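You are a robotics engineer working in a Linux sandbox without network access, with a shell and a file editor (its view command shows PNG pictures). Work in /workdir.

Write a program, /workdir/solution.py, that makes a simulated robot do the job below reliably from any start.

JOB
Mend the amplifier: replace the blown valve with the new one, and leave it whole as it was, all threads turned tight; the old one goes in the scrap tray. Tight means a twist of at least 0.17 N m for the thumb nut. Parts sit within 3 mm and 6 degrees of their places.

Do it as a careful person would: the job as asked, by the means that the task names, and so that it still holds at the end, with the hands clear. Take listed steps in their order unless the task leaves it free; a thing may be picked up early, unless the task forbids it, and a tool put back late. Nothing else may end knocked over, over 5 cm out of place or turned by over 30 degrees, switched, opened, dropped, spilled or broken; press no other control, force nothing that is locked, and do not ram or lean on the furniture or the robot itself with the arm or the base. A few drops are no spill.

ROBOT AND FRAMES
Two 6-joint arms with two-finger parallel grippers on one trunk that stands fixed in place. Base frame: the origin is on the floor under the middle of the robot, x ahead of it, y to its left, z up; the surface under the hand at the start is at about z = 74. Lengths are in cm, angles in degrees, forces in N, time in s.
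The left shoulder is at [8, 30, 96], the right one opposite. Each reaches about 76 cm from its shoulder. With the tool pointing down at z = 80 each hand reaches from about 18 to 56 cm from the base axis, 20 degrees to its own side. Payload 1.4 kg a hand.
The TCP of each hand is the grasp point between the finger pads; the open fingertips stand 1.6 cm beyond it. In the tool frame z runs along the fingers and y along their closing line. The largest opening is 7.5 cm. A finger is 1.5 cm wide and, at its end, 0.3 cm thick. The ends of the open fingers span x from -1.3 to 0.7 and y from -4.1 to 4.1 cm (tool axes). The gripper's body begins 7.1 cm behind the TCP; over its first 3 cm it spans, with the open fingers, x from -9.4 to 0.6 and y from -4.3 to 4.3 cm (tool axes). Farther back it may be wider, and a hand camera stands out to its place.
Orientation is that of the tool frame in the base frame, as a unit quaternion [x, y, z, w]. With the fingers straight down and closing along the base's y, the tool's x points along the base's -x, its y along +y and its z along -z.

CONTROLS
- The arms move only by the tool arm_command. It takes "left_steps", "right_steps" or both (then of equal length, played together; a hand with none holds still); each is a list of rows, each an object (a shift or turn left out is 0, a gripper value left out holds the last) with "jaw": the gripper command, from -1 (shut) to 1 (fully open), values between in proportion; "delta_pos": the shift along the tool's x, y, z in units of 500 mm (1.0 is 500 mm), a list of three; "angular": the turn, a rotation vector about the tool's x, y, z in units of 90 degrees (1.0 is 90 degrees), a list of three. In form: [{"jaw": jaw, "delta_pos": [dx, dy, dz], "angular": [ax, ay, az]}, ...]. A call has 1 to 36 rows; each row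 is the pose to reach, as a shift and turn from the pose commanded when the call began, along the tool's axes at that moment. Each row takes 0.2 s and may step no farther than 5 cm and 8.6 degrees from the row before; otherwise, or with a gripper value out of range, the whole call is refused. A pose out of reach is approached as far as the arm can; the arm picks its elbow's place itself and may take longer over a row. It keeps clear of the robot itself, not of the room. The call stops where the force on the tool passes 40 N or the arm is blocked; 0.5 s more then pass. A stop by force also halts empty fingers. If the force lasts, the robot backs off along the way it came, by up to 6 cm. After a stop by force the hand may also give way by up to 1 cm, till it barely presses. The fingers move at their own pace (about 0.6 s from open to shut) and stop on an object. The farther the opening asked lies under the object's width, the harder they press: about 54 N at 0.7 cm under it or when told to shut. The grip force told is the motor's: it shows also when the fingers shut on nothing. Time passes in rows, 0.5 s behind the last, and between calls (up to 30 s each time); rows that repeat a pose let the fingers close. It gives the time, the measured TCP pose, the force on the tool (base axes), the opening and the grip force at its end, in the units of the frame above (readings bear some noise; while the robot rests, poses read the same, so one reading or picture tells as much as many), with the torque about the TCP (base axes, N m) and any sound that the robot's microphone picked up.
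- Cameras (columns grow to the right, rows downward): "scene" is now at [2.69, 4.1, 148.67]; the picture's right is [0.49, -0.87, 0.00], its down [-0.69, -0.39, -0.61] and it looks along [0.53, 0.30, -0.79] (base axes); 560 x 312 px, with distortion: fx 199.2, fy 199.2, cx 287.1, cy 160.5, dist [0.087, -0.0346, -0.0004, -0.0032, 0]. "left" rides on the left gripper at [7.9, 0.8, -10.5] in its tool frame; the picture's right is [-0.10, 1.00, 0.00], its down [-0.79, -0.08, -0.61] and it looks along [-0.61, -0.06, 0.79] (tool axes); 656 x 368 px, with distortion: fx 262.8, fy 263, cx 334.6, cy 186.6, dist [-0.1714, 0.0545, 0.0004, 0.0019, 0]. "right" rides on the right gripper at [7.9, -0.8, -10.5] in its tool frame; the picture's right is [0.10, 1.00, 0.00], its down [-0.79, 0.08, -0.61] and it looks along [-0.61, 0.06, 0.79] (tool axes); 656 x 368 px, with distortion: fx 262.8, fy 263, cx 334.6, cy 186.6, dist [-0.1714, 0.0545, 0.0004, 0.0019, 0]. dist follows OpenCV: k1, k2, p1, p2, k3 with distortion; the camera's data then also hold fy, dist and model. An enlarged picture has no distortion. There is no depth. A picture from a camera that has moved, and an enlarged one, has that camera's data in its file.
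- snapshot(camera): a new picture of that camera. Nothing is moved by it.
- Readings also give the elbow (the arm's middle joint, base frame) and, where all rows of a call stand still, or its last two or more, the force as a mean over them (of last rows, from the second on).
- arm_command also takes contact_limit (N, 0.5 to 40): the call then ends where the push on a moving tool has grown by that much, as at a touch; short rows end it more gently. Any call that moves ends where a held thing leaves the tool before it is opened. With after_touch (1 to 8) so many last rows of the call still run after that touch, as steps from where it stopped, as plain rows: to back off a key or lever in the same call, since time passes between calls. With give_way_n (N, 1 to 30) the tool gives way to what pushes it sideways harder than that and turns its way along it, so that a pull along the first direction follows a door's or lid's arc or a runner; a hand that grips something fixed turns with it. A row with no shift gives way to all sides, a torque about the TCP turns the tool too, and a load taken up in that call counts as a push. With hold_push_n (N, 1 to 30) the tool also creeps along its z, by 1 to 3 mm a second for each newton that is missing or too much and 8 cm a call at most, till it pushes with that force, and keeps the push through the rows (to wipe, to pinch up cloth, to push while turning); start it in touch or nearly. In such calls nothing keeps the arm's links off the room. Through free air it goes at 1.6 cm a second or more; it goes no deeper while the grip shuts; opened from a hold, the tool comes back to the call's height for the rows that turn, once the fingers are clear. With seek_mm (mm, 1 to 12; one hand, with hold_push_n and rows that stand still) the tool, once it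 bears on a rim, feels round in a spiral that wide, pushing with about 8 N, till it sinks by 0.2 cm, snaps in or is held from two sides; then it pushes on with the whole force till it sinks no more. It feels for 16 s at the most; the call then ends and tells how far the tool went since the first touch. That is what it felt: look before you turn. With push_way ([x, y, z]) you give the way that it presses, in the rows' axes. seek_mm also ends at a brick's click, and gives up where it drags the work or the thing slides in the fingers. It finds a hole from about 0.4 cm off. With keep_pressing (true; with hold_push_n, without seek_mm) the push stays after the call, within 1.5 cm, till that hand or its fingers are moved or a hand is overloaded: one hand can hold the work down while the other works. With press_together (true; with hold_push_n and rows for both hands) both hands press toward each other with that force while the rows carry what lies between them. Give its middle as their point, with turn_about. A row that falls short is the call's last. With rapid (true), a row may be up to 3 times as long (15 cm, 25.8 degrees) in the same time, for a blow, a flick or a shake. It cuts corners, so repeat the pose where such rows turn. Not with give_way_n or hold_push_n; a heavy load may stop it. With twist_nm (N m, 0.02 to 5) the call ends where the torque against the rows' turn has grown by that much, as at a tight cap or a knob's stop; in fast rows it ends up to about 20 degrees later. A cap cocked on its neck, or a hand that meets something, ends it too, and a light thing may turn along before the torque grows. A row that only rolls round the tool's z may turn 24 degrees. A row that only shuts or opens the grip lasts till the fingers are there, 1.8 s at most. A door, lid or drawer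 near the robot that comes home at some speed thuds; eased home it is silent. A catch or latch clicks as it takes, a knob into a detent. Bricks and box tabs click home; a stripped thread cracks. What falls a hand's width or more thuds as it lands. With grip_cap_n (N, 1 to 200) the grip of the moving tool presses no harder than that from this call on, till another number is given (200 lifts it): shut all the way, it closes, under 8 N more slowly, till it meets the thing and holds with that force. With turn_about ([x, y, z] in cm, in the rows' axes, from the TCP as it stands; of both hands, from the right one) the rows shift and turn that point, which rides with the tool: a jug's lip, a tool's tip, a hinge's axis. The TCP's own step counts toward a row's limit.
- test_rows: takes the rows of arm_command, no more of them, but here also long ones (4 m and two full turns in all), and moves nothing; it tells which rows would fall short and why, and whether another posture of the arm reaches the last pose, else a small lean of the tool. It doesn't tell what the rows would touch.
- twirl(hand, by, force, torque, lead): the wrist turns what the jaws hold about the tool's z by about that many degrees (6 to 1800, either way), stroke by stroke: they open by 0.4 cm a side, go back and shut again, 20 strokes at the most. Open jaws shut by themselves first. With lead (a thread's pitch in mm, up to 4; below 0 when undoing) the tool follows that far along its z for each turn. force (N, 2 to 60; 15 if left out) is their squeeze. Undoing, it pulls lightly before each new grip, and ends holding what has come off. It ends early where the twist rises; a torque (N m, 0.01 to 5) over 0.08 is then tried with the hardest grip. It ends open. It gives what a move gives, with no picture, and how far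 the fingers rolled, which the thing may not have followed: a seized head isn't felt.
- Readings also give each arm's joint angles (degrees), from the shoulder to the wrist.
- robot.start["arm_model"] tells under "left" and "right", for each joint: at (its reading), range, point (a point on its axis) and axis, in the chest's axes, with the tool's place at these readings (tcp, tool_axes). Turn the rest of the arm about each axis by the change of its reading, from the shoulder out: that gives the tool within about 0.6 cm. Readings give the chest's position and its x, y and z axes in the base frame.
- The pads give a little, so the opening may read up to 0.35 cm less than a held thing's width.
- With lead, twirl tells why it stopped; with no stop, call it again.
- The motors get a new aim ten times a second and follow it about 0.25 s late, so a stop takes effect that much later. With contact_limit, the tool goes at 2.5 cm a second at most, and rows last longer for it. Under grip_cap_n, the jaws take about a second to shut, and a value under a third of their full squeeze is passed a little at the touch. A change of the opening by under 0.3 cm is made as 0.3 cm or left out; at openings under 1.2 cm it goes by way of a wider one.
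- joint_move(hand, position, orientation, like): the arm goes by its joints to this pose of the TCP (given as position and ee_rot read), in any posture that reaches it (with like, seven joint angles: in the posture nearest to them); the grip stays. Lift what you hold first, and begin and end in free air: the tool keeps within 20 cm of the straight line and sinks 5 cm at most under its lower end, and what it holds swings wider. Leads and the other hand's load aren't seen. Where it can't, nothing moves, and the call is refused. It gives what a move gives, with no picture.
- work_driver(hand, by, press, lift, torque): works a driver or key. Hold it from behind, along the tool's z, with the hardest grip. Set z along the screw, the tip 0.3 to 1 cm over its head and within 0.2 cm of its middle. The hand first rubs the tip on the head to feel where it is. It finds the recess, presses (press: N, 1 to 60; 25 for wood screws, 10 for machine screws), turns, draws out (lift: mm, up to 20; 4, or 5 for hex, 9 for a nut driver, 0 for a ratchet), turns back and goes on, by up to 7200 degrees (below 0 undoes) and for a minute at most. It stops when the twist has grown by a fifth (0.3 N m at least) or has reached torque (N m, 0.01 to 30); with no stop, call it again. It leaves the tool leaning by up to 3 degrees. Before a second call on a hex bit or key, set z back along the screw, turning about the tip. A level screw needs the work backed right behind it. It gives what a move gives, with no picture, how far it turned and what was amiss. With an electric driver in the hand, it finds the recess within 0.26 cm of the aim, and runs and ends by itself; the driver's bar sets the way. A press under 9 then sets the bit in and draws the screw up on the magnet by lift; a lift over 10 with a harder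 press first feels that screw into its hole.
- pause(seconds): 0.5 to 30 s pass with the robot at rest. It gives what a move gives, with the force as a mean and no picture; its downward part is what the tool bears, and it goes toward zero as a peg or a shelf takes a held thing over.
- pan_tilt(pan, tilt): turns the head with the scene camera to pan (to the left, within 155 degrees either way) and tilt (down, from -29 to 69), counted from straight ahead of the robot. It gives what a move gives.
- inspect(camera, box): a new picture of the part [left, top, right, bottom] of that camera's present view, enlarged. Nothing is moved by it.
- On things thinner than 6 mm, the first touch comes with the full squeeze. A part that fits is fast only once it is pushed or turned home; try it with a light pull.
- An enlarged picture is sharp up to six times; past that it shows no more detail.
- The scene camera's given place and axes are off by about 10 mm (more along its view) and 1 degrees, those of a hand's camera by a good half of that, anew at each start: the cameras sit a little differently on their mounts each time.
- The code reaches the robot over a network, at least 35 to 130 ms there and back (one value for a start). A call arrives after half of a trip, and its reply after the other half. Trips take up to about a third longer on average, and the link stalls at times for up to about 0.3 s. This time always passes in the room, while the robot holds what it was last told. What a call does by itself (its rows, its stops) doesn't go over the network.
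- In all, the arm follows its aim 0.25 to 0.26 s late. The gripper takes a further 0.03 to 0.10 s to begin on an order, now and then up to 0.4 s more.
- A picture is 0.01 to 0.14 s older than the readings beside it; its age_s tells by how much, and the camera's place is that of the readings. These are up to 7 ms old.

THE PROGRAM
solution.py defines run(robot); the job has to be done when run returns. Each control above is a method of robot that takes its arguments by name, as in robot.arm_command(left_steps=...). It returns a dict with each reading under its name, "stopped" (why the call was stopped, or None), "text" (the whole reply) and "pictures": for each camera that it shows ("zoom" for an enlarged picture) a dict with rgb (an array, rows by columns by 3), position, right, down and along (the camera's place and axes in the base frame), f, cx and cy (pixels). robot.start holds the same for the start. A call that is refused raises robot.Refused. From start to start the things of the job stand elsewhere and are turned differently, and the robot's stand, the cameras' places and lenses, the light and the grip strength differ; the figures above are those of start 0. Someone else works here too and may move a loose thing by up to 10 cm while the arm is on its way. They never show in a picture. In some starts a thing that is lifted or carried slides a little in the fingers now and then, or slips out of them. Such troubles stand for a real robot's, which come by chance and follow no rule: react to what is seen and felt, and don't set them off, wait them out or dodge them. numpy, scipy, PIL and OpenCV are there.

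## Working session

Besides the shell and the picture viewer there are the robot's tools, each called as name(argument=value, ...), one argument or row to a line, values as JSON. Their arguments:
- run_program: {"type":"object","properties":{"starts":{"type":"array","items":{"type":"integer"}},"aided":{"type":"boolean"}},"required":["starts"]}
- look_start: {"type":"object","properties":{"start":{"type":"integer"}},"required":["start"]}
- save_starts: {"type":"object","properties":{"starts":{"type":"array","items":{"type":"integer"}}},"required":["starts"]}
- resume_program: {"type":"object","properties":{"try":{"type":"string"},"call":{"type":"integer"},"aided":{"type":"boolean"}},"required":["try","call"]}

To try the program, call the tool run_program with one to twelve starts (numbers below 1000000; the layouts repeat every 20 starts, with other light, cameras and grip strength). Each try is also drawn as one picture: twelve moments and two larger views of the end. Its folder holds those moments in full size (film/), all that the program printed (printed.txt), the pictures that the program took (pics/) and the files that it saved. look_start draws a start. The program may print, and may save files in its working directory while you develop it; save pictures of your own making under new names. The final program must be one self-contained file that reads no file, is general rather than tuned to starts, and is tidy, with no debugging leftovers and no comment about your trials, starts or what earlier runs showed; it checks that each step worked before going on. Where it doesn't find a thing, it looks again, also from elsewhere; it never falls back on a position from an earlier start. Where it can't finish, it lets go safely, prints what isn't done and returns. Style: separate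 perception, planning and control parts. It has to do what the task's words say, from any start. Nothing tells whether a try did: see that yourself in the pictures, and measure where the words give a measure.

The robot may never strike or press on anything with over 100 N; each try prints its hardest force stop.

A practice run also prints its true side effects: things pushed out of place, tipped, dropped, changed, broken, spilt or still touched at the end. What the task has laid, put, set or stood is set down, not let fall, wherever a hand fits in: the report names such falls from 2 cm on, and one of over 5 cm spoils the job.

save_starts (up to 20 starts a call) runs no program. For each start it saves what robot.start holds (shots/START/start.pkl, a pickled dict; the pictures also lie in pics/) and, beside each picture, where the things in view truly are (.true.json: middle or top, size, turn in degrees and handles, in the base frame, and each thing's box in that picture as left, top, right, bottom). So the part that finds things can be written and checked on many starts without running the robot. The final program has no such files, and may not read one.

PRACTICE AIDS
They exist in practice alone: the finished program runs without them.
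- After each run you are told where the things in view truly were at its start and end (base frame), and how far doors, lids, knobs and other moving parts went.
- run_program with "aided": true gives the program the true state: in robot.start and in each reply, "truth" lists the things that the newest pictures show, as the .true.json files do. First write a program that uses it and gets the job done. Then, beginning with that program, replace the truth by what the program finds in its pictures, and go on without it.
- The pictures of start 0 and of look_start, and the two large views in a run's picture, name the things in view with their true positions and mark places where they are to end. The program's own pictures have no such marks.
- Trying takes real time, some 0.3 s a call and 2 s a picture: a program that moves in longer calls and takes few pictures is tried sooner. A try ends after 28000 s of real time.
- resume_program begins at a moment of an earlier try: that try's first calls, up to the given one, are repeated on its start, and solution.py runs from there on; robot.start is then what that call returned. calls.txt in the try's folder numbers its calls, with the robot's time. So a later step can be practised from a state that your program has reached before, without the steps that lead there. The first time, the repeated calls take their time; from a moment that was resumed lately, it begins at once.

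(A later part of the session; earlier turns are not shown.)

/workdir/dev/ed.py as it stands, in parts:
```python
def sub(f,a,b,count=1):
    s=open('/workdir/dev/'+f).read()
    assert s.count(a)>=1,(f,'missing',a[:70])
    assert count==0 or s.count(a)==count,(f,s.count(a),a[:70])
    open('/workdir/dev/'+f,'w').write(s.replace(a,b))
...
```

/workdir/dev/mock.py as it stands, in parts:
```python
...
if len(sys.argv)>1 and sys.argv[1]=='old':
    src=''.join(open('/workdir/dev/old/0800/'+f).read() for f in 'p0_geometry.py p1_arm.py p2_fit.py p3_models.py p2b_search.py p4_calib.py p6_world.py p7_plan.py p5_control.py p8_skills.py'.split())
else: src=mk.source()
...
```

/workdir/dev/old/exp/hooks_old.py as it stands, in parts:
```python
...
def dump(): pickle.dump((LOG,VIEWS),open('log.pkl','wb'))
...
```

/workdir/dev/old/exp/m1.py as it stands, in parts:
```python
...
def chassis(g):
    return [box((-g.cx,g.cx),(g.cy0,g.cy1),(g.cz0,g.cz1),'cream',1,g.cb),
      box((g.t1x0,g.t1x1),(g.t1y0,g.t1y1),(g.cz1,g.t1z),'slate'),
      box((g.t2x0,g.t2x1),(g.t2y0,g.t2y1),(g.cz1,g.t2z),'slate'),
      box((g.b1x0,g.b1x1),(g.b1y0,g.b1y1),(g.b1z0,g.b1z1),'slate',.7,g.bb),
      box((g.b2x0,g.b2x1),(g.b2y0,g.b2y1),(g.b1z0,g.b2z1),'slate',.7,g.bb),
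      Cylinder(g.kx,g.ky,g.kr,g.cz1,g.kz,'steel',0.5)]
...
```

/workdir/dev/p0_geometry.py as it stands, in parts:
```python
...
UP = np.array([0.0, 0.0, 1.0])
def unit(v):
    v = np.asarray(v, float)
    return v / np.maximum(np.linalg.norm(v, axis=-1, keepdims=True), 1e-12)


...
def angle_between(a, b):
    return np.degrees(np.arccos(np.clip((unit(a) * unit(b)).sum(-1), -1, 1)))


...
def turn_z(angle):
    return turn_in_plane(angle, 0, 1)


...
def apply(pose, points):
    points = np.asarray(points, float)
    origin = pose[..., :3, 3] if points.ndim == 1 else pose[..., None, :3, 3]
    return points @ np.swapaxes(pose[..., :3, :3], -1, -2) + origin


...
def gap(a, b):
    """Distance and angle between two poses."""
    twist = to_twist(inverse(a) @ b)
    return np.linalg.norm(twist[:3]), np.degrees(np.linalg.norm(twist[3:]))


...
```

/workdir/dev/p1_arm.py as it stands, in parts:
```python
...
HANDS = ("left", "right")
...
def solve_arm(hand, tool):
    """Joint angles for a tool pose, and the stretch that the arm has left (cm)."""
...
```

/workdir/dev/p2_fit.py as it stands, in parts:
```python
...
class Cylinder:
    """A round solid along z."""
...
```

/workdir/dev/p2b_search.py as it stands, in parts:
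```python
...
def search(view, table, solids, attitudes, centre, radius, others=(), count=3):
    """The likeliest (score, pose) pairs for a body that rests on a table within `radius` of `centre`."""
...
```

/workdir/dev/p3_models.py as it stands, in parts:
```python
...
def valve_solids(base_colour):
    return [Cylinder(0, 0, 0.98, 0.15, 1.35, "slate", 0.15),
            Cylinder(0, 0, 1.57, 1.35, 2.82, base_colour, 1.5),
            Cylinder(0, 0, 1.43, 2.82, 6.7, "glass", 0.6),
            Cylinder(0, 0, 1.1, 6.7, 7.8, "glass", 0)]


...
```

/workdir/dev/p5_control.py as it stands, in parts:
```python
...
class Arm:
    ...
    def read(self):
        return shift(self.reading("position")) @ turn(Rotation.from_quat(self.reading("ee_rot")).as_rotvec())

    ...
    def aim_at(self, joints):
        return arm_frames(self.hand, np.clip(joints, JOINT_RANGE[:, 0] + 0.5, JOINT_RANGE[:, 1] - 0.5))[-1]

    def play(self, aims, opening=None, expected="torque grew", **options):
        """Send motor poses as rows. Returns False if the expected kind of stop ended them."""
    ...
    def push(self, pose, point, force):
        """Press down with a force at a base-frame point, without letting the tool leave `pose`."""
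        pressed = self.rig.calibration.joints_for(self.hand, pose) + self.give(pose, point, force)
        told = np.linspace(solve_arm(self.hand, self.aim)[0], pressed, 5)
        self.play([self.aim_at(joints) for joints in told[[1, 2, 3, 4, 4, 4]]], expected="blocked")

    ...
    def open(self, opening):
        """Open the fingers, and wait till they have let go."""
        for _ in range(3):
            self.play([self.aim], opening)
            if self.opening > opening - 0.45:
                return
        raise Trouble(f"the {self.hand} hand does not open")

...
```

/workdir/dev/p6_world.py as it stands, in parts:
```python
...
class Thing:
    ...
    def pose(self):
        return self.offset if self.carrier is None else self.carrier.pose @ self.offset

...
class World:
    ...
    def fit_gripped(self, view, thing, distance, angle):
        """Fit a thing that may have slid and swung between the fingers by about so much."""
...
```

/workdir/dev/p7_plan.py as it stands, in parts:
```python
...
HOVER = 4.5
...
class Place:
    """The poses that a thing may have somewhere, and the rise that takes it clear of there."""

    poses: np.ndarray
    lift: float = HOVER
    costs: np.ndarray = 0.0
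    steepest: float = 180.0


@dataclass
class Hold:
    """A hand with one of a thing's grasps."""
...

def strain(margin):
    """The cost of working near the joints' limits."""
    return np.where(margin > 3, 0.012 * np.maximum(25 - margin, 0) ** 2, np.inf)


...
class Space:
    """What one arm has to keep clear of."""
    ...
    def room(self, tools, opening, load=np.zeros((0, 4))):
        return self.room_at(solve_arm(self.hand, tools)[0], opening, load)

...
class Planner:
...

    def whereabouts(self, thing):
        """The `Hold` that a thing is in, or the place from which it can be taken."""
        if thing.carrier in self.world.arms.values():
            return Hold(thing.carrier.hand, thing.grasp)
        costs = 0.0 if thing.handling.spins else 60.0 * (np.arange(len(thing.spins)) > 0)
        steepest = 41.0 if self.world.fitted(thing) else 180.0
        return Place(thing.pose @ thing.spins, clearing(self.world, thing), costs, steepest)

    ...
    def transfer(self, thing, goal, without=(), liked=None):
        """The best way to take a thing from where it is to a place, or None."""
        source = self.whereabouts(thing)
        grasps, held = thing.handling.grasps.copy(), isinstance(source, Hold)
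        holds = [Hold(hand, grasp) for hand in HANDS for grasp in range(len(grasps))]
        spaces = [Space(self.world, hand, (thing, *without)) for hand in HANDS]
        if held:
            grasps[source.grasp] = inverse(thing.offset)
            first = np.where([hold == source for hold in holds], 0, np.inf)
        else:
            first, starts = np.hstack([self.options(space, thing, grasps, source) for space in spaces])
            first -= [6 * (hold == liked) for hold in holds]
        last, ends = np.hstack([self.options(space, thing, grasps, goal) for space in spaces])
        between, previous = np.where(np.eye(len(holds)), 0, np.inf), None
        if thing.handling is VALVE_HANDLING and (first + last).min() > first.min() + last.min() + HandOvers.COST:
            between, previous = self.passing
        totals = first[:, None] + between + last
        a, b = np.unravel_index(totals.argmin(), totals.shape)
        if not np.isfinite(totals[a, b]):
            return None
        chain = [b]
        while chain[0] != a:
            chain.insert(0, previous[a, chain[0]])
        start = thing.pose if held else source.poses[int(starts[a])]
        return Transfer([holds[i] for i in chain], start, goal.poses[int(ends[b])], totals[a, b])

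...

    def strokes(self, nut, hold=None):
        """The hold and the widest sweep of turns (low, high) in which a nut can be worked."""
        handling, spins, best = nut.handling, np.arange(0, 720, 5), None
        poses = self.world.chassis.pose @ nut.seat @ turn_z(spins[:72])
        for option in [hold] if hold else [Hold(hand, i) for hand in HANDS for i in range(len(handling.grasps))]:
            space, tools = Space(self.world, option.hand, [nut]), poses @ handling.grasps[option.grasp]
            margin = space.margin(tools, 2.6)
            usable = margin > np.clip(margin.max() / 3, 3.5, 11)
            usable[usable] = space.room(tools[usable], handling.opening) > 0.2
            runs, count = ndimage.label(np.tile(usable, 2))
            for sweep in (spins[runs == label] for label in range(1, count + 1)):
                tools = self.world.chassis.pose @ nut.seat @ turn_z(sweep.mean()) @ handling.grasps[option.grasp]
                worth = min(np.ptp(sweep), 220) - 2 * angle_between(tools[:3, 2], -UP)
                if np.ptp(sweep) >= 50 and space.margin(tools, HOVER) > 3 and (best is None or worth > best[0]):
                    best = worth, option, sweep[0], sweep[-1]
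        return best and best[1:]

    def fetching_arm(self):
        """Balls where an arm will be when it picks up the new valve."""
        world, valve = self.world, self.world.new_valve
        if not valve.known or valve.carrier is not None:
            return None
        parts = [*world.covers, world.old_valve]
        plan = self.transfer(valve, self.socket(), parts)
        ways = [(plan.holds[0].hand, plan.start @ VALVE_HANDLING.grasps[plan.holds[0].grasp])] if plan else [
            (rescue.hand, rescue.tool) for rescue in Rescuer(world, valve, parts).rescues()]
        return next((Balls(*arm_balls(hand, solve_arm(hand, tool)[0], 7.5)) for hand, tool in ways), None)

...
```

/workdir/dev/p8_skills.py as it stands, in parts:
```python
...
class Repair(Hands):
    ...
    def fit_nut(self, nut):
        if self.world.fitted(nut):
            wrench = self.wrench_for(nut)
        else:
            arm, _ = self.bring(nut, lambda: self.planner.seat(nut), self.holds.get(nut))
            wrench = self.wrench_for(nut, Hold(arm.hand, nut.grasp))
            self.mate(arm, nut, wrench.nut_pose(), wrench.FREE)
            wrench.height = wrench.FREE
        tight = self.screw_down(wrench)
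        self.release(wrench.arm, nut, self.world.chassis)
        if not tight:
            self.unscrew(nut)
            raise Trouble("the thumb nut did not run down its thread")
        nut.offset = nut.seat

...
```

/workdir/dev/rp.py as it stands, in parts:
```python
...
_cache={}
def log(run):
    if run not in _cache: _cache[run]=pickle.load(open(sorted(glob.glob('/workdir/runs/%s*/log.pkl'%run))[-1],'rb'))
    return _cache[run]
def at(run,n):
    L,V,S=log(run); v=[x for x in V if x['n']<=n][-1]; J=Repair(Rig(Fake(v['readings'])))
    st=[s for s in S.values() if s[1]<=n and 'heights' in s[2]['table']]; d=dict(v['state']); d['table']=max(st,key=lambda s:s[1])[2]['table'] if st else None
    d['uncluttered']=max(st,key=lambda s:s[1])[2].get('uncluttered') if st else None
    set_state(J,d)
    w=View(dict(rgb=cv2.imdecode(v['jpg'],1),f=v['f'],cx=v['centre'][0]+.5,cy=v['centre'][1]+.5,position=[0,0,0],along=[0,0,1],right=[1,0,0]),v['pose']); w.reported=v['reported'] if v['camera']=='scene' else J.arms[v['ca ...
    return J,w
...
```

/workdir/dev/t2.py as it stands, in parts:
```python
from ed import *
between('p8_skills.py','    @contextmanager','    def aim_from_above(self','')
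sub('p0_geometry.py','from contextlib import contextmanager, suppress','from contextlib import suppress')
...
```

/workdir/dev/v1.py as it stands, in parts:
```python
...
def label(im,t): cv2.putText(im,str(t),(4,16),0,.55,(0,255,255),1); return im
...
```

View /workdir/pics/a.png

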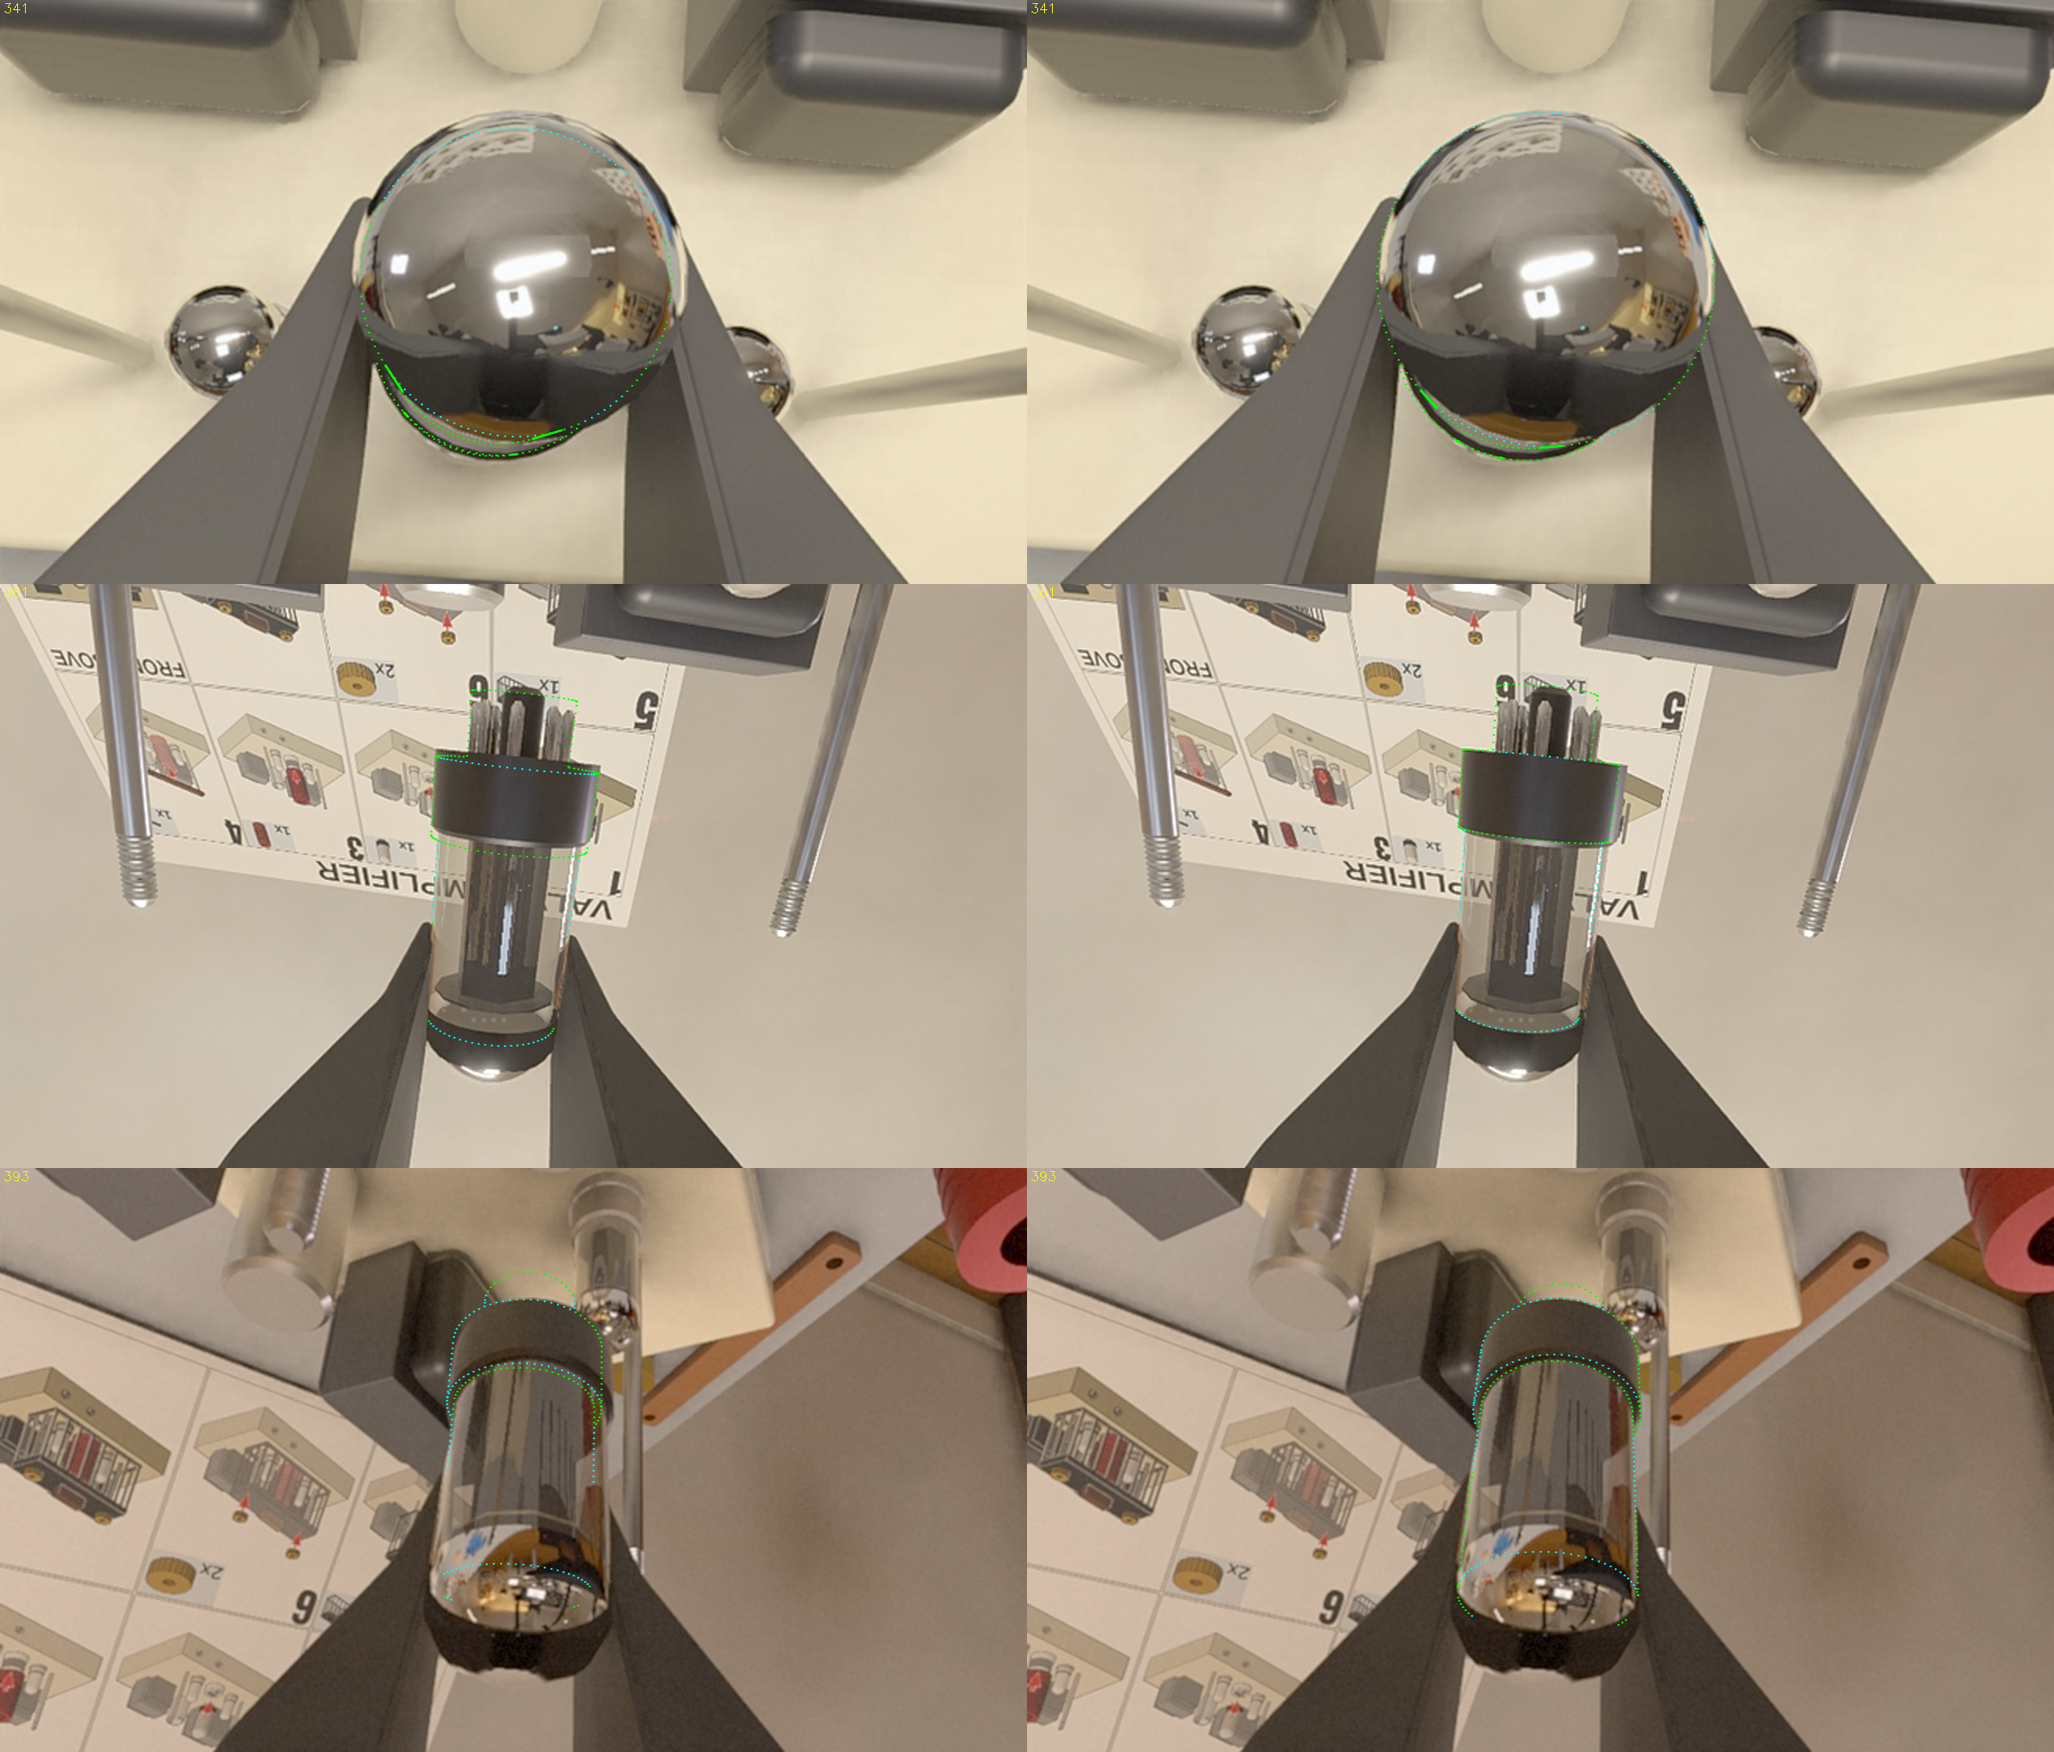

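```bash
cd /workdir && cat > dev/st8.py <<'E'
exec(open('/workdir/dev/rp.py').read())
import re
out=[]
for d in sorted(glob.glob('/workdir/runs/04[0-6]_start*')+glob.glob('/workdir/runs/03[7-9]_start*')):
    run=os.path.basename(d)
    try: T=open(d+'/trace.txt').read().split('\n')
    except Exception: continue
    idx=[i for i,l in enumerate(T) if re.search(r'mate\(\w+, new valve',l)]
    if not idx: continue
    try: L,V,S=log(run)
    except Exception: continue
    sock=None
    for v in V:
        for t in v['truth'] or []:
            if t['name']=='valve shield' and sock is None: sock=np.array(t['centre'][:2])
    fg=[int(re.search(r'view(\d+)',l).group(1)) for l in T[idx[0]:idx[0]+8] if 'fit_gripped' in l]
    try: J,w=at(run,fg[0])
    except Exception as e: _cache.clear(); continue
    tv=[t for t in w.truth if t['name']=='new valve']
    if tv:
        W=J.world; v=[x for x in V if x['n']==fg[0]][0]
        true=np.r_[np.array(tv[0]['centre'][:2])-sock+W.chassis.pose[:2,3],tv[0]['centre'][2]]
        st=[s for s in S.values() if s[1]<=fg[0] and 'heights' in s[2]['table']]
        out.append(dict(run=run,v=v,true=true,tilt=tv[0]['tilt'],table=max(st,key=lambda s:s[1])[2]['table']))
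    _cache.clear()
pickle.dump(out,open('/workdir/dev/valves.pkl','wb')); print(len(out))
E
OMP_NUM_THREADS=1 python3 dev/st8.py
cat > dev/st9.py <<'E'
exec(open('/workdir/dev/rp.py').read())
D=pickle.load(open('/workdir/dev/valves.pkl','rb'))
def load(o):
    _cache[o['run']]=(None,[o['v']],{0:(0,0,dict(table=o['table']))})
    return at(o['run'],o['v']['n'])
def errs(J,w,o,pose):
    arm=J.arms[w.camera]; e=apply(pose,(0,0,4))-o['true']; ray=unit(apply(pose,(0,0,4))-w.pose[:3,3]); y=arm.pose[:3,1]
    return np.array([e@ray,e@unit(np.cross(ray,y)),e@y])
if __name__=='__main__':
  R=[]
  for o in D:
    J,w=load(o); W=J.world; v=W.new_valve; arm=J.arms[w.camera]
    a=W.fit_gripped(w,v,0.25,2.5); b=W.fit_gripped(w,v,0.8,12)
    R.append((v.grasp,o['run'],o['tilt'],errs(J,w,o,v.pose),errs(J,w,o,a.pose),errs(J,w,o,b.pose),a.support,b.support,[angle_between(p[:3,2],UP) for p in (v.pose,a.pose,b.pose)]))
  for r in sorted(R,key=lambda r:r[:2]):
    print('g%2d %s'%r[:2],'ray/perp: prior %5.2f %5.2f'%tuple(r[3][:2]),'| narrow %5.2f %5.2f'%tuple(r[4][:2]),'s%.2f'%r[6],'| wide %5.2f %5.2f'%tuple(r[5][:2]),'s%.2f'%r[7],'tilt %d: %.0f %.0f %.0f'%(r[2],*r[8]))
  for k in (3,4,5): print(np.mean([r[k] for r in R],0).round(2),np.std([r[k] for r in R],0).round(2))
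E
OMP_NUM_THREADS=1 python3 dev/st9.py
```

```text
68
g 0 037_start41 ray/perp: prior  2.21  3.05 | narrow  3.13  2.80 s0.89 | wide  3.26  2.79 s0.90 tilt 2: 0 1 2
g 0 038_start121 ray/perp: prior -0.14  0.05 | narrow  0.16 -0.01 s0.84 | wide  0.20 -0.01 s0.82 tilt 2: 0 1 1
g 0 038_start123 ray/perp: prior -0.49  0.17 | narrow -0.13 -0.10 s0.86 | wide -0.09 -0.10 s0.85 tilt 3: 1 0 0
g 0 038_start125 ray/perp: prior  0.12 -0.01 | narrow -0.00 -0.17 s0.84 | wide  0.08 -0.09 s0.82 tilt 2: 0 0 4
g 0 038_start126 ray/perp: prior -0.26  0.18 | narrow -0.03  0.02 s0.89 | wide  0.06  0.03 s0.89 tilt 3: 0 0 1
g 0 038_start128 ray/perp: prior -0.08 -0.27 | narrow  0.01 -0.04 s0.87 | wide  0.05 -0.04 s0.90 tilt 2: 1 4 4
g 0 040_start133 ray/perp: prior -0.20  0.12 | narrow  0.11 -0.07 s0.85 | wide  0.15 -0.07 s0.85 tilt 1: 1 1 2
g 0 040_start135 ray/perp: prior -0.12 -0.30 | narrow  0.03 -0.02 s0.84 | wide  0.14 -0.02 s0.81 tilt 1: 0 2 3
g 0 040_start136 ray/perp: prior -0.14 -0.04 | narrow -0.05 -0.02 s0.86 | wide -0.02 -0.02 s0.88 tilt 2: 1 4 5
g 0 040_start137 ray/perp: prior -0.50  0.07 | narrow -0.04  0.01 s0.85 | wide  0.01  0.01 s0.86 tilt 3: 0 1 1
g 0 040_start138 ray/perp: prior -0.74  0.00 | narrow -0.09 -0.11 s0.88 | wide  0.06 -0.11 s0.87 tilt 3: 0 3 4
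g 0 041_start146 ray/perp: prior -0.23  0.03 | narrow  0.03 -0.03 s0.86 | wide  0.07 -0.03 s0.85 tilt 2: 0 0 0
g 0 041_start148 ray/perp: prior -0.15 -0.13 | narrow -0.02 -0.17 s0.87 | wide  0.02 -0.17 s0.90 tilt 2: 1 4 4
g 0 041_start156 ray/perp: prior -0.39  0.08 | narrow -0.06  0.01 s0.86 | wide -0.02  0.01 s0.86 tilt 3: 1 1 1
g 0 042_start143 ray/perp: prior -1.05  0.14 | narrow -0.18 -0.07 s0.85 | wide  0.01 -0.07 s0.85 tilt 2: 0 1 2
g 0 042_start173 ray/perp: prior -0.13 -0.24 | narrow  0.07 -0.09 s0.87 | wide  0.11 -0.08 s0.87 tilt 1: 0 4 5
g 0 042_start176 ray/perp: prior -0.14 -0.06 | narrow -0.07 -0.06 s0.91 | wide -0.02 -0.06 s0.89 tilt 0: 0 3 3
g 0 042_start177 ray/perp: prior -0.28 -0.27 | narrow -0.03 -0.14 s0.91 | wide  0.06 -0.15 s0.92 tilt 2: 0 4 5
g 0 042_start178 ray/perp: prior -0.30 -0.00 | narrow -0.03 -0.03 s0.86 | wide  0.03 -0.04 s0.85 tilt 2: 0 3 4
g 0 045_start181 ray/perp: prior -0.24  0.06 | narrow  0.10 -0.07 s0.89 | wide  0.15 -0.07 s0.87 tilt 2: 0 0 1
g 0 045_start182 ray/perp: prior -0.15 -0.11 | narrow -0.00 -0.04 s0.89 | wide  0.05 -0.04 s0.88 tilt 2: 1 2 2
g 0 045_start183 ray/perp: prior -0.08  0.09 | narrow  0.11 -0.08 s0.88 | wide  0.13 -0.08 s0.88 tilt 3: 0 1 1
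g 0 045_start186 ray/perp: prior -0.30 -0.07 | narrow  0.09 -0.09 s0.87 | wide  0.16 -0.09 s0.88 tilt 2: 0 4 4
g 0 045_start188 ray/perp: prior -0.36  0.00 | narrow  0.01 -0.08 s0.88 | wide  0.06 -0.09 s0.88 tilt 1: 0 2 2
g 0 046_start196 ray/perp: prior  0.04 -0.22 | narrow  0.04 -0.07 s0.84 | wide  0.07 -0.07 s0.85 tilt 1: 1 3 4
g 0 046_start197 ray/perp: prior -0.20 -0.20 | narrow  0.05 -0.17 s0.86 | wide  0.14 -0.17 s0.86 tilt 2: 0 4 5
g 0 046_start198 ray/perp: prior -0.62 -0.80 | narrow -0.19 -0.15 s0.81 | wide -0.14 -0.15 s0.82 tilt 1: 1 3 3
g 0 046_start211 ray/perp: prior -0.34 -0.02 | narrow -0.08 -0.06 s0.84 | wide -0.03 -0.06 s0.85 tilt 2: 0 1 1
g 0 046_start213 ray/perp: prior  0.17 -0.16 | narrow  0.13 -0.06 s0.85 | wide  0.15 -0.05 s0.87 tilt 2: 1 4 4
g 1 038_start124 ray/perp: prior  0.14 -0.26 | narrow -0.13 -0.13 s0.76 | wide  0.89 -0.31 s0.75 tilt 2: 0 2 8
g 1 040_start131 ray/perp: prior  0.21 -0.08 | narrow  0.04 -0.10 s0.80 | wide  0.08 -0.11 s0.82 tilt 2: 1 3 4
g 1 040_start139 ray/perp: prior  0.13 -0.08 | narrow  0.19 -0.11 s0.84 | wide  0.29 -0.12 s0.83 tilt 3: 0 4 6
g 1 041_start144 ray/perp: prior -0.02 -0.17 | narrow -0.05 -0.19 s0.82 | wide  0.02 -0.15 s0.81 tilt 3: 1 1 4
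g 1 042_start171 ray/perp: prior -0.07 -0.04 | narrow  0.15 -0.16 s0.77 | wide  0.24 -0.17 s0.75 tilt 1: 0 0 0
g 1 042_start179 ray/perp: prior  0.33 -0.19 | narrow  0.13 -0.14 s0.85 | wide  0.11 -0.13 s0.85 tilt 1: 0 3 3
g 1 045_start184 ray/perp: prior -0.11 -0.10 | narrow -0.18 -0.14 s0.78 | wide -0.14 -0.14 s0.77 tilt 4: 0 3 4
g 1 046_start199 ray/perp: prior  1.43 -0.23 | narrow  0.78 -0.12 s0.73 | wide  0.11 -0.13 s0.82 tilt 14: 1 0 11
g 1 046_start204 ray/perp: prior  0.02 -0.18 | narrow -0.08 -0.13 s0.82 | wide -0.06 -0.13 s0.81 tilt 3: 1 4 5
g 2 038_start127 ray/perp: prior  0.05 -0.35 | narrow  0.06 -0.23 s0.84 | wide  0.11 -0.24 s0.83 tilt 3: 1 4 6
g 2 041_start147 ray/perp: prior  0.11 -0.19 | narrow -0.09 -0.20 s0.77 | wide  0.06 -0.24 s0.84 tilt 4: 1 4 6
g 2 041_start164 ray/perp: prior -0.10 -0.02 | narrow  0.09 -0.18 s0.85 | wide  0.12 -0.19 s0.85 tilt 1: 1 2 2
g 2 045_start180 ray/perp: prior -0.39  0.00 | narrow  0.01 -0.16 s0.87 | wide  0.07 -0.18 s0.87 tilt 1: 0 2 2
g 2 045_start187 ray/perp: prior  0.47 -0.33 | narrow  0.09 -0.22 s0.82 | wide  0.08 -0.22 s0.83 tilt 2: 1 4 5
g 2 046_start200 ray/perp: prior -0.16  0.04 | narrow -0.03 -0.10 s0.87 | wide  0.00 -0.11 s0.86 tilt 1: 1 2 2
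g 3 038_start120 ray/perp: prior -0.15 -0.22 | narrow -0.11 -0.18 s0.87 | wide -0.11 -0.18 s0.87 tilt 1: 1 1 1
g 3 040_start141 ray/perp: prior -0.36  0.19 | narrow -0.12 -0.18 s0.87 | wide  0.50 -0.28 s0.78 tilt 0: 1 1 1
g 3 041_start140 ray/perp: prior -0.07 -0.05 | narrow -0.02 -0.20 s0.85 | wide -0.01 -0.20 s0.84 tilt 1: 1 2 2
g 3 042_start145 ray/perp: prior -0.40  0.01 | narrow -0.03 -0.16 s0.77 | wide  0.05 -0.19 s0.81 tilt 1: 2 2 3
g 3 042_start175 ray/perp: prior  0.06  0.09 | narrow  0.01 -0.08 s0.86 | wide  0.00 -0.08 s0.86 tilt 1: 1 2 2
g 3 045_start185 ray/perp: prior  0.33 -0.32 | narrow  0.08 -0.20 s0.87 | wide  0.07 -0.20 s0.87 tilt 2: 1 4 4
g 4 038_start122 ray/perp: prior -0.22 -0.05 | narrow -0.11 -0.10 s0.85 | wide  0.04 -0.19 s0.88 tilt 1: 0 1 1
g 4 041_start161 ray/perp: prior -0.17 -0.07 | narrow -0.11 -0.20 s0.92 | wide -0.11 -0.19 s0.92 tilt 1: 1 1 2
g 4 046_start195 ray/perp: prior  0.07 -0.03 | narrow  0.47 -0.22 s0.88 | wide  0.48 -0.22 s0.87 tilt 1: 1 3 3
g 9 038_start129 ray/perp: prior  0.33  0.15 | narrow -0.23  0.11 s0.79 | wide -0.59  0.00 s0.88 tilt 1: 0 1 1
g 9 040_start130 ray/perp: prior  0.25  0.05 | narrow -0.08  0.10 s0.76 | wide  0.30 -0.29 s0.63 tilt 0: 0 2 3
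g 9 040_start134 ray/perp: prior  0.21  0.21 | narrow  0.34  0.12 s0.86 | wide -0.57 -0.07 s0.80 tilt 1: 0 1 1
g 9 040_start149 ray/perp: prior  0.23 -0.04 | narrow  0.22  0.07 s0.86 | wide -0.11  0.02 s0.81 tilt 0: 0 0 0
g 9 041_start169 ray/perp: prior  0.12  0.03 | narrow  0.04  0.02 s0.82 | wide -0.23 -0.01 s0.80 tilt 1: 1 1 1
g 9 042_start170 ray/perp: prior  0.17  0.02 | narrow -0.21  0.02 s0.89 | wide -0.14 -0.30 s0.65 tilt 0: 0 1 6
g 9 045_start189 ray/perp: prior  0.26  0.06 | narrow -0.08  0.08 s0.92 | wide -0.36  0.02 s0.90 tilt 1: 1 1 0
g 9 045_start194 ray/perp: prior  0.05  0.02 | narrow -0.19  0.00 s0.83 | wide  0.90 -1.60 s0.21 tilt 0: 0 0 17
g 9 046_start214 ray/perp: prior  0.18  0.02 | narrow  0.31  0.13 s0.73 | wide -0.65 -0.00 s0.86 tilt 0: 0 1 0
g10 046_start210 ray/perp: prior  0.25  0.10 | narrow  0.11  0.10 s0.93 | wide  0.06  0.10 s0.93 tilt 0: 1 0 0
g16 040_start132 ray/perp: prior -0.10 -0.08 | narrow -0.06 -0.17 s0.76 | wide -0.05 -0.17 s0.76 tilt 1: 1 1 1
g16 041_start142 ray/perp: prior -0.24  0.02 | narrow -0.08 -0.11 s0.86 | wide -0.06 -0.11 s0.89 tilt 1: 1 1 1
g16 042_start172 ray/perp: prior -0.32 -0.05 | narrow -0.12 -0.09 s0.86 | wide  0.02 -0.12 s0.81 tilt 2: 1 1 3
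g16 045_start192 ray/perp: prior -0.24 -0.17 | narrow -0.07 -0.13 s0.84 | wide -0.05 -0.13 s0.86 tilt 1: 1 1 1
g16 046_start212 ray/perp: prior -0.21 -0.18 | narrow -0.08 -0.20 s0.82 | wide -0.07 -0.20 s0.81 tilt 0: 1 1 1
[-0.04 -0.02 -0.15] [0.43 0.41 1.28]
[ 0.06 -0.04 -0.15] [0.41 0.36 1.3 ]
[ 0.09 -0.09 -0.15] [0.46 0.4  1.3 ]
```

```bash
cd /workdir && cat > /tmp/a.py <<'E'
__name__='x'
exec(open('/workdir/dev/st9.py').read())
D=[o for o in D if not o['run'].startswith('037')]
S=[load(o) for o in D]
def variant(r1,z1,dome):
    return [Cylinder(0, 0, 0.98, 0.15, 1.35, "slate", 0.15), Cylinder(0, 0, 1.57, 1.35, 2.82, "black", 1.5),
            Cylinder(0, 0, r1, 2.82, z1, "glass", 0.6)]+dome
V={'now':variant(1.43,6.7,[Cylinder(0,0,1.1,6.7,7.8,'glass',0)]),
   'z7.2':variant(1.43,7.2,[Cylinder(0,0,1.1,7.2,7.8,'glass',0)]),
   'r1.46z7':variant(1.46,7.0,[Cylinder(0,0,1.1,7.0,7.8,'glass',0)]),
   'r1.5':variant(1.5,6.8,[Cylinder(0,0,1.1,6.8,7.8,'glass',0)]),
   'ring':variant(1.43,6.5,[Cylinder(0,0,1.48,6.5,6.9,'glass',0.6),Cylinder(0,0,1.1,6.9,7.8,'glass',0)])}
for name,sol in V.items():
    R=[]
    for (J,w),o in zip(S,D):
        W=J.world; v=W.new_valve; v.solids=sol
        a=W.fit_gripped(w,v,0.25,2.5); b=W.fit_gripped(w,v,0.8,12)
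        c=b if a.support<0.75 and b.support>a.support+0.1 else a
        R.append([v.grasp,*errs(J,w,o,c.pose)[:2],*errs(J,w,o,b.pose)[:2],a.support,b.support, angle_between(c.pose[:3,2],UP)-o['tilt']])
    R=np.array(R); print(name)
    for gs in ((0,),(1,2),(3,4,16),(9,10)):
        r=R[np.isin(R[:,0],gs)]; print('  ',gs,'mean',np.median(r[:,1:],0).round(2),'sd',r[:,1:5].std(0).round(2),'max',np.abs(r[:,1]).max().round(2))
E
OMP_NUM_THREADS=1 python3 /tmp/a.py
```

```text
now
   (0,) mean [-0.   -0.07  0.06 -0.07  0.86  0.86  0.58] sd [0.09 0.05 0.08 0.05] max 0.19
   (1, 2) mean [ 0.04 -0.14  0.08 -0.15  0.82  0.83  0.66] sd [0.22 0.04 0.23 0.06] max 0.78
   (3, 4, 16) mean [-0.07 -0.17 -0.   -0.19  0.86  0.86  0.49] sd [0.15 0.05 0.19 0.05] max 0.47
   (9, 10) mean [-0.08  0.07 -0.18 -0.01  0.84  0.81  0.21] sd [0.26 0.04 0.45 0.48] max 0.65
z7.2
   (0,) mean [-0.   -0.07  0.05 -0.07  0.85  0.86  0.67] sd [0.09 0.05 0.07 0.04] max 0.21
   (1, 2) mean [ 0.03 -0.14  0.07 -0.14  0.8   0.81  0.6 ] sd [0.1  0.04 0.11 0.04] max 0.2
   (3, 4, 16) mean [-0.11 -0.16 -0.11 -0.15  0.86  0.86  0.68] sd [0.07 0.04 0.1  0.05] max 0.21
   (9, 10) mean [-0.03  0.06  0.08  0.06  0.86  0.86  0.29] sd [0.14 0.04 0.45 0.1 ] max 0.27
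r1.46z7
   (0,) mean [ 0.05 -0.05  0.13 -0.05  0.89  0.88  1.54] sd [0.09 0.05 0.08 0.05] max 0.22
   (1, 2) mean [ 0.04 -0.14  0.11 -0.15  0.8   0.83  0.95] sd [0.1  0.04 0.12 0.04] max 0.19
   (3, 4, 16) mean [-0.04 -0.16 -0.05 -0.18  0.85  0.85  0.59] sd [0.05 0.04 0.18 0.05] max 0.12
   (9, 10) mean [0.07 0.05 0.07 0.05 0.91 0.9  0.56] sd [0.16 0.03 0.53 0.27] max 0.31
r1.5
   (0,) mean [ 0.04 -0.03  0.2  -0.03  0.83  0.86  2.5 ] sd [0.12 0.06 0.09 0.05] max 0.26
   (1, 2) mean [ 0.03 -0.16  0.11 -0.14  0.79  0.81  1.56] sd [0.31 0.04 0.22 0.05] max 1.14
   (3, 4, 16) mean [-0.04 -0.17 -0.02 -0.18  0.82  0.85  0.35] sd [0.18 0.05 0.26 0.07] max 0.64
   (9, 10) mean [0.11 0.03 0.14 0.01 0.92 0.91 1.19] sd [0.09 0.03 1.   0.24] max 0.24
ring
   (0,) mean [-0.   -0.06  0.07 -0.06  0.86  0.86  0.15] sd [0.09 0.05 0.07 0.05] max 0.18
   (1, 2) mean [ 0.06 -0.15  0.09 -0.14  0.82  0.82  0.22] sd [0.1  0.04 0.11 0.04] max 0.18
   (3, 4, 16) mean [-0.04 -0.16 -0.03 -0.18  0.85  0.86  0.44] sd [0.04 0.04 0.19 0.05] max 0.09
   (9, 10) mean [0.09 0.04 0.05 0.03 0.84 0.82 0.56] sd [0.1  0.04 0.59 0.07] max 0.26
```

```bash
cd /workdir/dev && mkdir -p old/1630 && cp p[0-9]*.py old/1630/ && cat ed.py && python3 - <<'E'
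import sys; sys.path.insert(0,'/workdir/dev')
from ed import *
sub('p3_models.py','''            Cylinder(0, 0, 1.43, 2.82, 6.7, "glass", 0.6),
            Cylinder(0, 0, 1.1, 6.7, 7.8, "glass", 0)]''','''            Cylinder(0, 0, 1.43, 2.82, 6.5, "glass", 0.6),
            Cylinder(0, 0, 1.48, 6.5, 6.9, "glass", 0.6),
            Cylinder(0, 0, 1.1, 6.9, 7.8, "glass", 0)]''')
sub('p5_control.py','''        told = np.linspace(solve_arm(self.hand, self.aim)[0], pressed, 5)
        self.play([self.aim_at(joints) for joints in told[[1, 2, 3, 4, 4, 4]]], expected="blocked")''',
'''        rows = max(4, int(gap(self.aim, self.aim_at(pressed))[1] / 5) + 1)
        told = np.linspace(solve_arm(self.hand, self.aim)[0], pressed, rows + 1)[1:]
        self.play([self.aim_at(joints) for joints in (*told, pressed, pressed)], expected="blocked")''')
sub('p7_plan.py','''    steepest: float = 180.0

''','''    steepest: float = 180.0
    holds: list = None  # those that will do there, unless all will

''')
sub('p7_plan.py','''    def whereabouts(self, thing):''','''    def stud(self, nut):
        """A nut's seat, for the holds in which it can be turned there."""
        return replace(self.seat(nut), holds=[hold for hold in all_holds(nut) if self.strokes(nut, hold)])

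    def whereabouts(self, thing):''')
sub('p7_plan.py','''def strain(margin):''','''def all_holds(thing):
    return [Hold(hand, grasp) for hand in HANDS for grasp in range(len(thing.handling.grasps))]


def strain(margin):''')
sub('p7_plan.py','''        holds = [Hold(hand, grasp) for hand in HANDS for grasp in range(len(grasps))]
        spaces = [Space(self.world, hand, (thing, *without)) for hand in HANDS]''','''        holds, spaces = all_holds(thing), [Space(self.world, hand, (thing, *without)) for hand in HANDS]''')
sub('p7_plan.py','''        between, previous = np.where(np.eye(len(holds)), 0, np.inf), None''','''        last[[goal.holds is not None and hold not in goal.holds for hold in holds]] = np.inf
        between, previous = np.where(np.eye(len(holds)), 0, np.inf), None''')
between('p7_plan.py','    def strokes(self, nut, hold=None):','    def fetching_arm(self):','''    def strokes(self, nut, hold=None):
        """The hold and the widest sweep of turns (low, high) in which a nut can be worked, or None."""
        seat, spins, best, lowest = self.world.chassis.pose @ nut.seat, np.arange(0, 720, 5), None, np.inf
        for option in [hold] if hold else all_holds(nut):
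            space, grasp = Space(self.world, option.hand, [nut]), nut.handling.grasps[option.grasp]
            tools = seat @ turn_z(spins[:72]) @ grasp
            margin = space.margin(tools, 2.6)
            usable = margin > np.clip(margin.max() / 3, 3.5, 11)
            usable[usable] = space.room(tools[usable], nut.handling.opening) > 0.2
            runs, count = ndimage.label(np.tile(usable, 2))
            for sweep in (spins[runs == label] for label in range(1, count + 1)):
                tool = seat @ turn_z(sweep.mean()) @ grasp
                cost = 2 * angle_between(tool[:3, 2], -UP) - min(np.ptp(sweep), 220)
                cost += 4 * strain(space.margin(tool, HOVER) + (2 if hold else 0))
                if np.ptp(sweep) >= (40 if hold else 50) and cost < lowest:
                    best, lowest = (option, sweep[0], sweep[-1]), cost
        return best

''')
sub('p8_skills.py','lambda: self.planner.seat(nut), self.holds.get(nut))','lambda: self.planner.stud(nut), self.holds.get(nut))')
E
head -20 p0_geometry.py; grep -n "def strokes" -B3 -A22 p7_plan.py | tail -8; cat hooks.py | head -80
```

```text
def sub(f,a,b,count=1):
    s=open('/workdir/dev/'+f).read()
    assert s.count(a)>=1,(f,'missing',a[:70])
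    assert count==0 or s.count(a)==count,(f,s.count(a),a[:70])
    open('/workdir/dev/'+f,'w').write(s.replace(a,b))
def between(f,a,b,new):
    s=open('/workdir/dev/'+f).read(); assert s.count(a)==1,(f,s.count(a),a); i=s.index(a); j=s.index(b,i+1) if b else len(s)
    open('/workdir/dev/'+f,'w').write(s[:i]+new+s[j:])
import copy
import itertools
from contextlib import suppress
from dataclasses import dataclass
from functools import cached_property

import cv2
import numpy as np
from scipy import ndimage
from scipy.sparse.csgraph import dijkstra
from scipy.spatial import ConvexHull
from scipy.spatial.distance import cdist
from scipy.spatial.transform import Rotation

# =============================================================================
# Geometry. Lengths are in cm, angles in degrees unless a name says otherwise.
# A pose is a 4 x 4 matrix, or a stack of them; a twist is [shift, rotation vector in radians].
# =============================================================================

UP = np.array([0.0, 0.0, 1.0])
611-                    best, lowest = (option, sweep[0], sweep[-1]), cost
612-        return best
613-
614-    def fetching_arm(self):
615-        """Balls where an arm will be when it picks up the new valve."""
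616-        world, valve = self.world, self.world.new_valve
617-        if not valve.known or valve.carrier is not None:
618-            return None


# ---- development hooks ----
import base64, pickle, sys, time, traceback, zlib
np.set_printoptions(precision=2, suppress=True, linewidth=190)
LOG, VIEWS, DEPTH, JOB = [], [], [0], []
TRACE = []
def note(*a):
    t = JOB[0].rig.readings.get('time_s', 0)
    TRACE.append('%4d %6.1f ' % (len(LOG) + BASE[0], t) + '  ' * DEPTH[0] + ' '.join(map(str, a)))
    with open('trace.txt', 'a') as f: f.write(TRACE[-1] + '\n')
BASE = [0]
_call = Rig.call
def _logged(self, name, **k):
    r = _call(self, name, **k)
    LOG.append((name, k, {a: b for a, b in r.items() if a != 'pictures'}))
    if r.get('stopped'): note('!! stopped:', r['stopped'])
    if 'out of reach' in r.get('text', ''): note('!! OUT OF REACH', [l for l in r['text'].split('\n') if 'out of reach' in l][0][50:200])
    if r.get('heard'): note('heard', r['heard'])
    return r
Rig.call = _logged
_pic = Rig.picture
def _logpic(self, camera, *a, **k):
    v = _pic(self, camera, *a, **k); v.n = len(LOG) + BASE[0]
    W = JOB[0].world
    VIEWS.append(dict(n=v.n, jpg=cv2.imencode('.png', v.rgb.astype(np.uint8))[1], f=v.f, centre=v.centre, pose=v.pose.copy(), reported=v.reported, camera=camera, joints=v.joints,
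        tools={h: a.pose for h, a in self.arms.items()}, openings={h: a.opening for h, a in self.arms.items()}, amp=self.calibration.amplifier, mount=dict(self.calibration.mount),
        truth=LOG[-1][2].get('truth'), state=get_state(JOB[0], False), readings={a: b for a, b in self.readings.items() if a not in ('pictures', 'truth', 'text', 'arm_model')}))
    return v
Rig.picture = _logpic
def tw(T):
    t = to_twist(T); return np.r_[t[:3], np.degrees(t[3:])]
def truth_of(name):
    for _, _, r in LOG[:-3:-1]:
        found = [t for t in r.get('truth') or [] if t['name'] == name and 'centre' in t]
        if found: return found
    return []
MID = {'thumb nut': 0.65, 'guard cage': 6.3, 'keeper bar': 0.4, 'valve shield': 4.4, 'blown valve': 4.0, 'new valve': 4.0, 'scrap tray': 1.5, 'valve stand': 0.9}
def versus(thing):
    if thing is None or thing.name not in MID or thing.offset is None or (thing.carrier is not None and not JOB[0].world.chassis.known): return ''
    mine = apply(thing.pose, (0, 0, MID[thing.name])); ts = truth_of(thing.name)
    if not ts: return '%s at %s' % (thing.name, mine)
    t = min(ts, key=lambda t: np.linalg.norm(mine - t['centre']))
    return '%s at %s err %s tilt %.1f/%s' % (thing.name, mine, mine - t['centre'], angle_between(thing.pose[:3, 2], UP), t.get('tilt'))
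def brief(x):
    if isinstance(x, Thing): return x.name
    if isinstance(x, Arm): return x.hand
    if isinstance(x, Hold): return '%s%d' % (x.hand[0], x.grasp)
    if isinstance(x, Transfer): return '>'.join(map(brief, x.holds)) + ' cost %.1f' % x.cost
    if isinstance(x, Rescue): return '%s cost %.0f open %.1f pinch %s tilt %.0f' % (x.hand, x.cost, x.opening, apply(x.grasp, PINCH), angle_between(x.tool[:3, 2], -UP))
    if isinstance(x, Fit): return 'fit %.2f/%.0f' % (x.support, x.amount)
    if isinstance(x, View): return 'view%d' % x.n
    if isinstance(x, np.ndarray) and x.shape == (4, 4): return '@%s' % np.round(x[:3, 3], 1)
    if isinstance(x, (tuple, list)): return '(' + ','.join(map(brief, x[:4])) + ')'
    if isinstance(x, (float, np.floating)): return '%.2f' % x
    if isinstance(x, (int, str, bool, np.integer, np.bool_, type(None), np.ndarray)): return str(x)
    return '.'
def traced(cls, name, enter=True, check=False):
    if not hasattr(cls, name): return
    f = getattr(cls, name)
    def g(self, *a, **k):
        head = name + '(' + ', '.join(map(brief, a)) + ')'; t0 = time.process_time()
        if enter: note(head)
        DEPTH[0] += 1
        try: r = f(self, *a, **k)
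        finally: DEPTH[0] -= 1
        thing = next((x for x in a if isinstance(x, Thing)), None); cpu = time.process_time() - t0
        if not enter or check: note('  ->' if enter else head + ' ->', brief(r) if r is not None or not check else '', versus(thing) if check else '', 'cpu %.1f' % cpu if cpu > 1.5 and not enter else '')
        return r
    setattr(cls, name, g)
for n in 'wake prepare take_off stand_up scrap fit_part fit_nut finish recover back_off give_up calibrate survey unscrew bring hand_over press_home check_seated screw_down'.split(): traced(Repair, n)
for n in 'grasp lift set_down mate rescue roll_nearer'.split(): traced(Repair, n, True, True)
for n in 'sight sight_load release find_on_seat find_in find_near look_closely seems_moved'.split(): traced(Repair, n, False, True)
for n in 'travel'.split(): traced(Repair, n, False)
_learn = Calibration.learn
def _learned(self, view, fit):
    note('learn', view.camera, brief(fit), 'surprise %.1f' % self.surprise(view, fit)[2]); _learn(self, view, fit)
Calibration.learn = _learned
for n in 'observe_amplifier relearn_arm fit_fingers fit_resting fit_gripped fit_seated tray_is_filled'.split(): traced(World, n, False)
for n in 'transfer strokes pressing allot_spots rescue'.split(): traced(Planner, n, False)
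```

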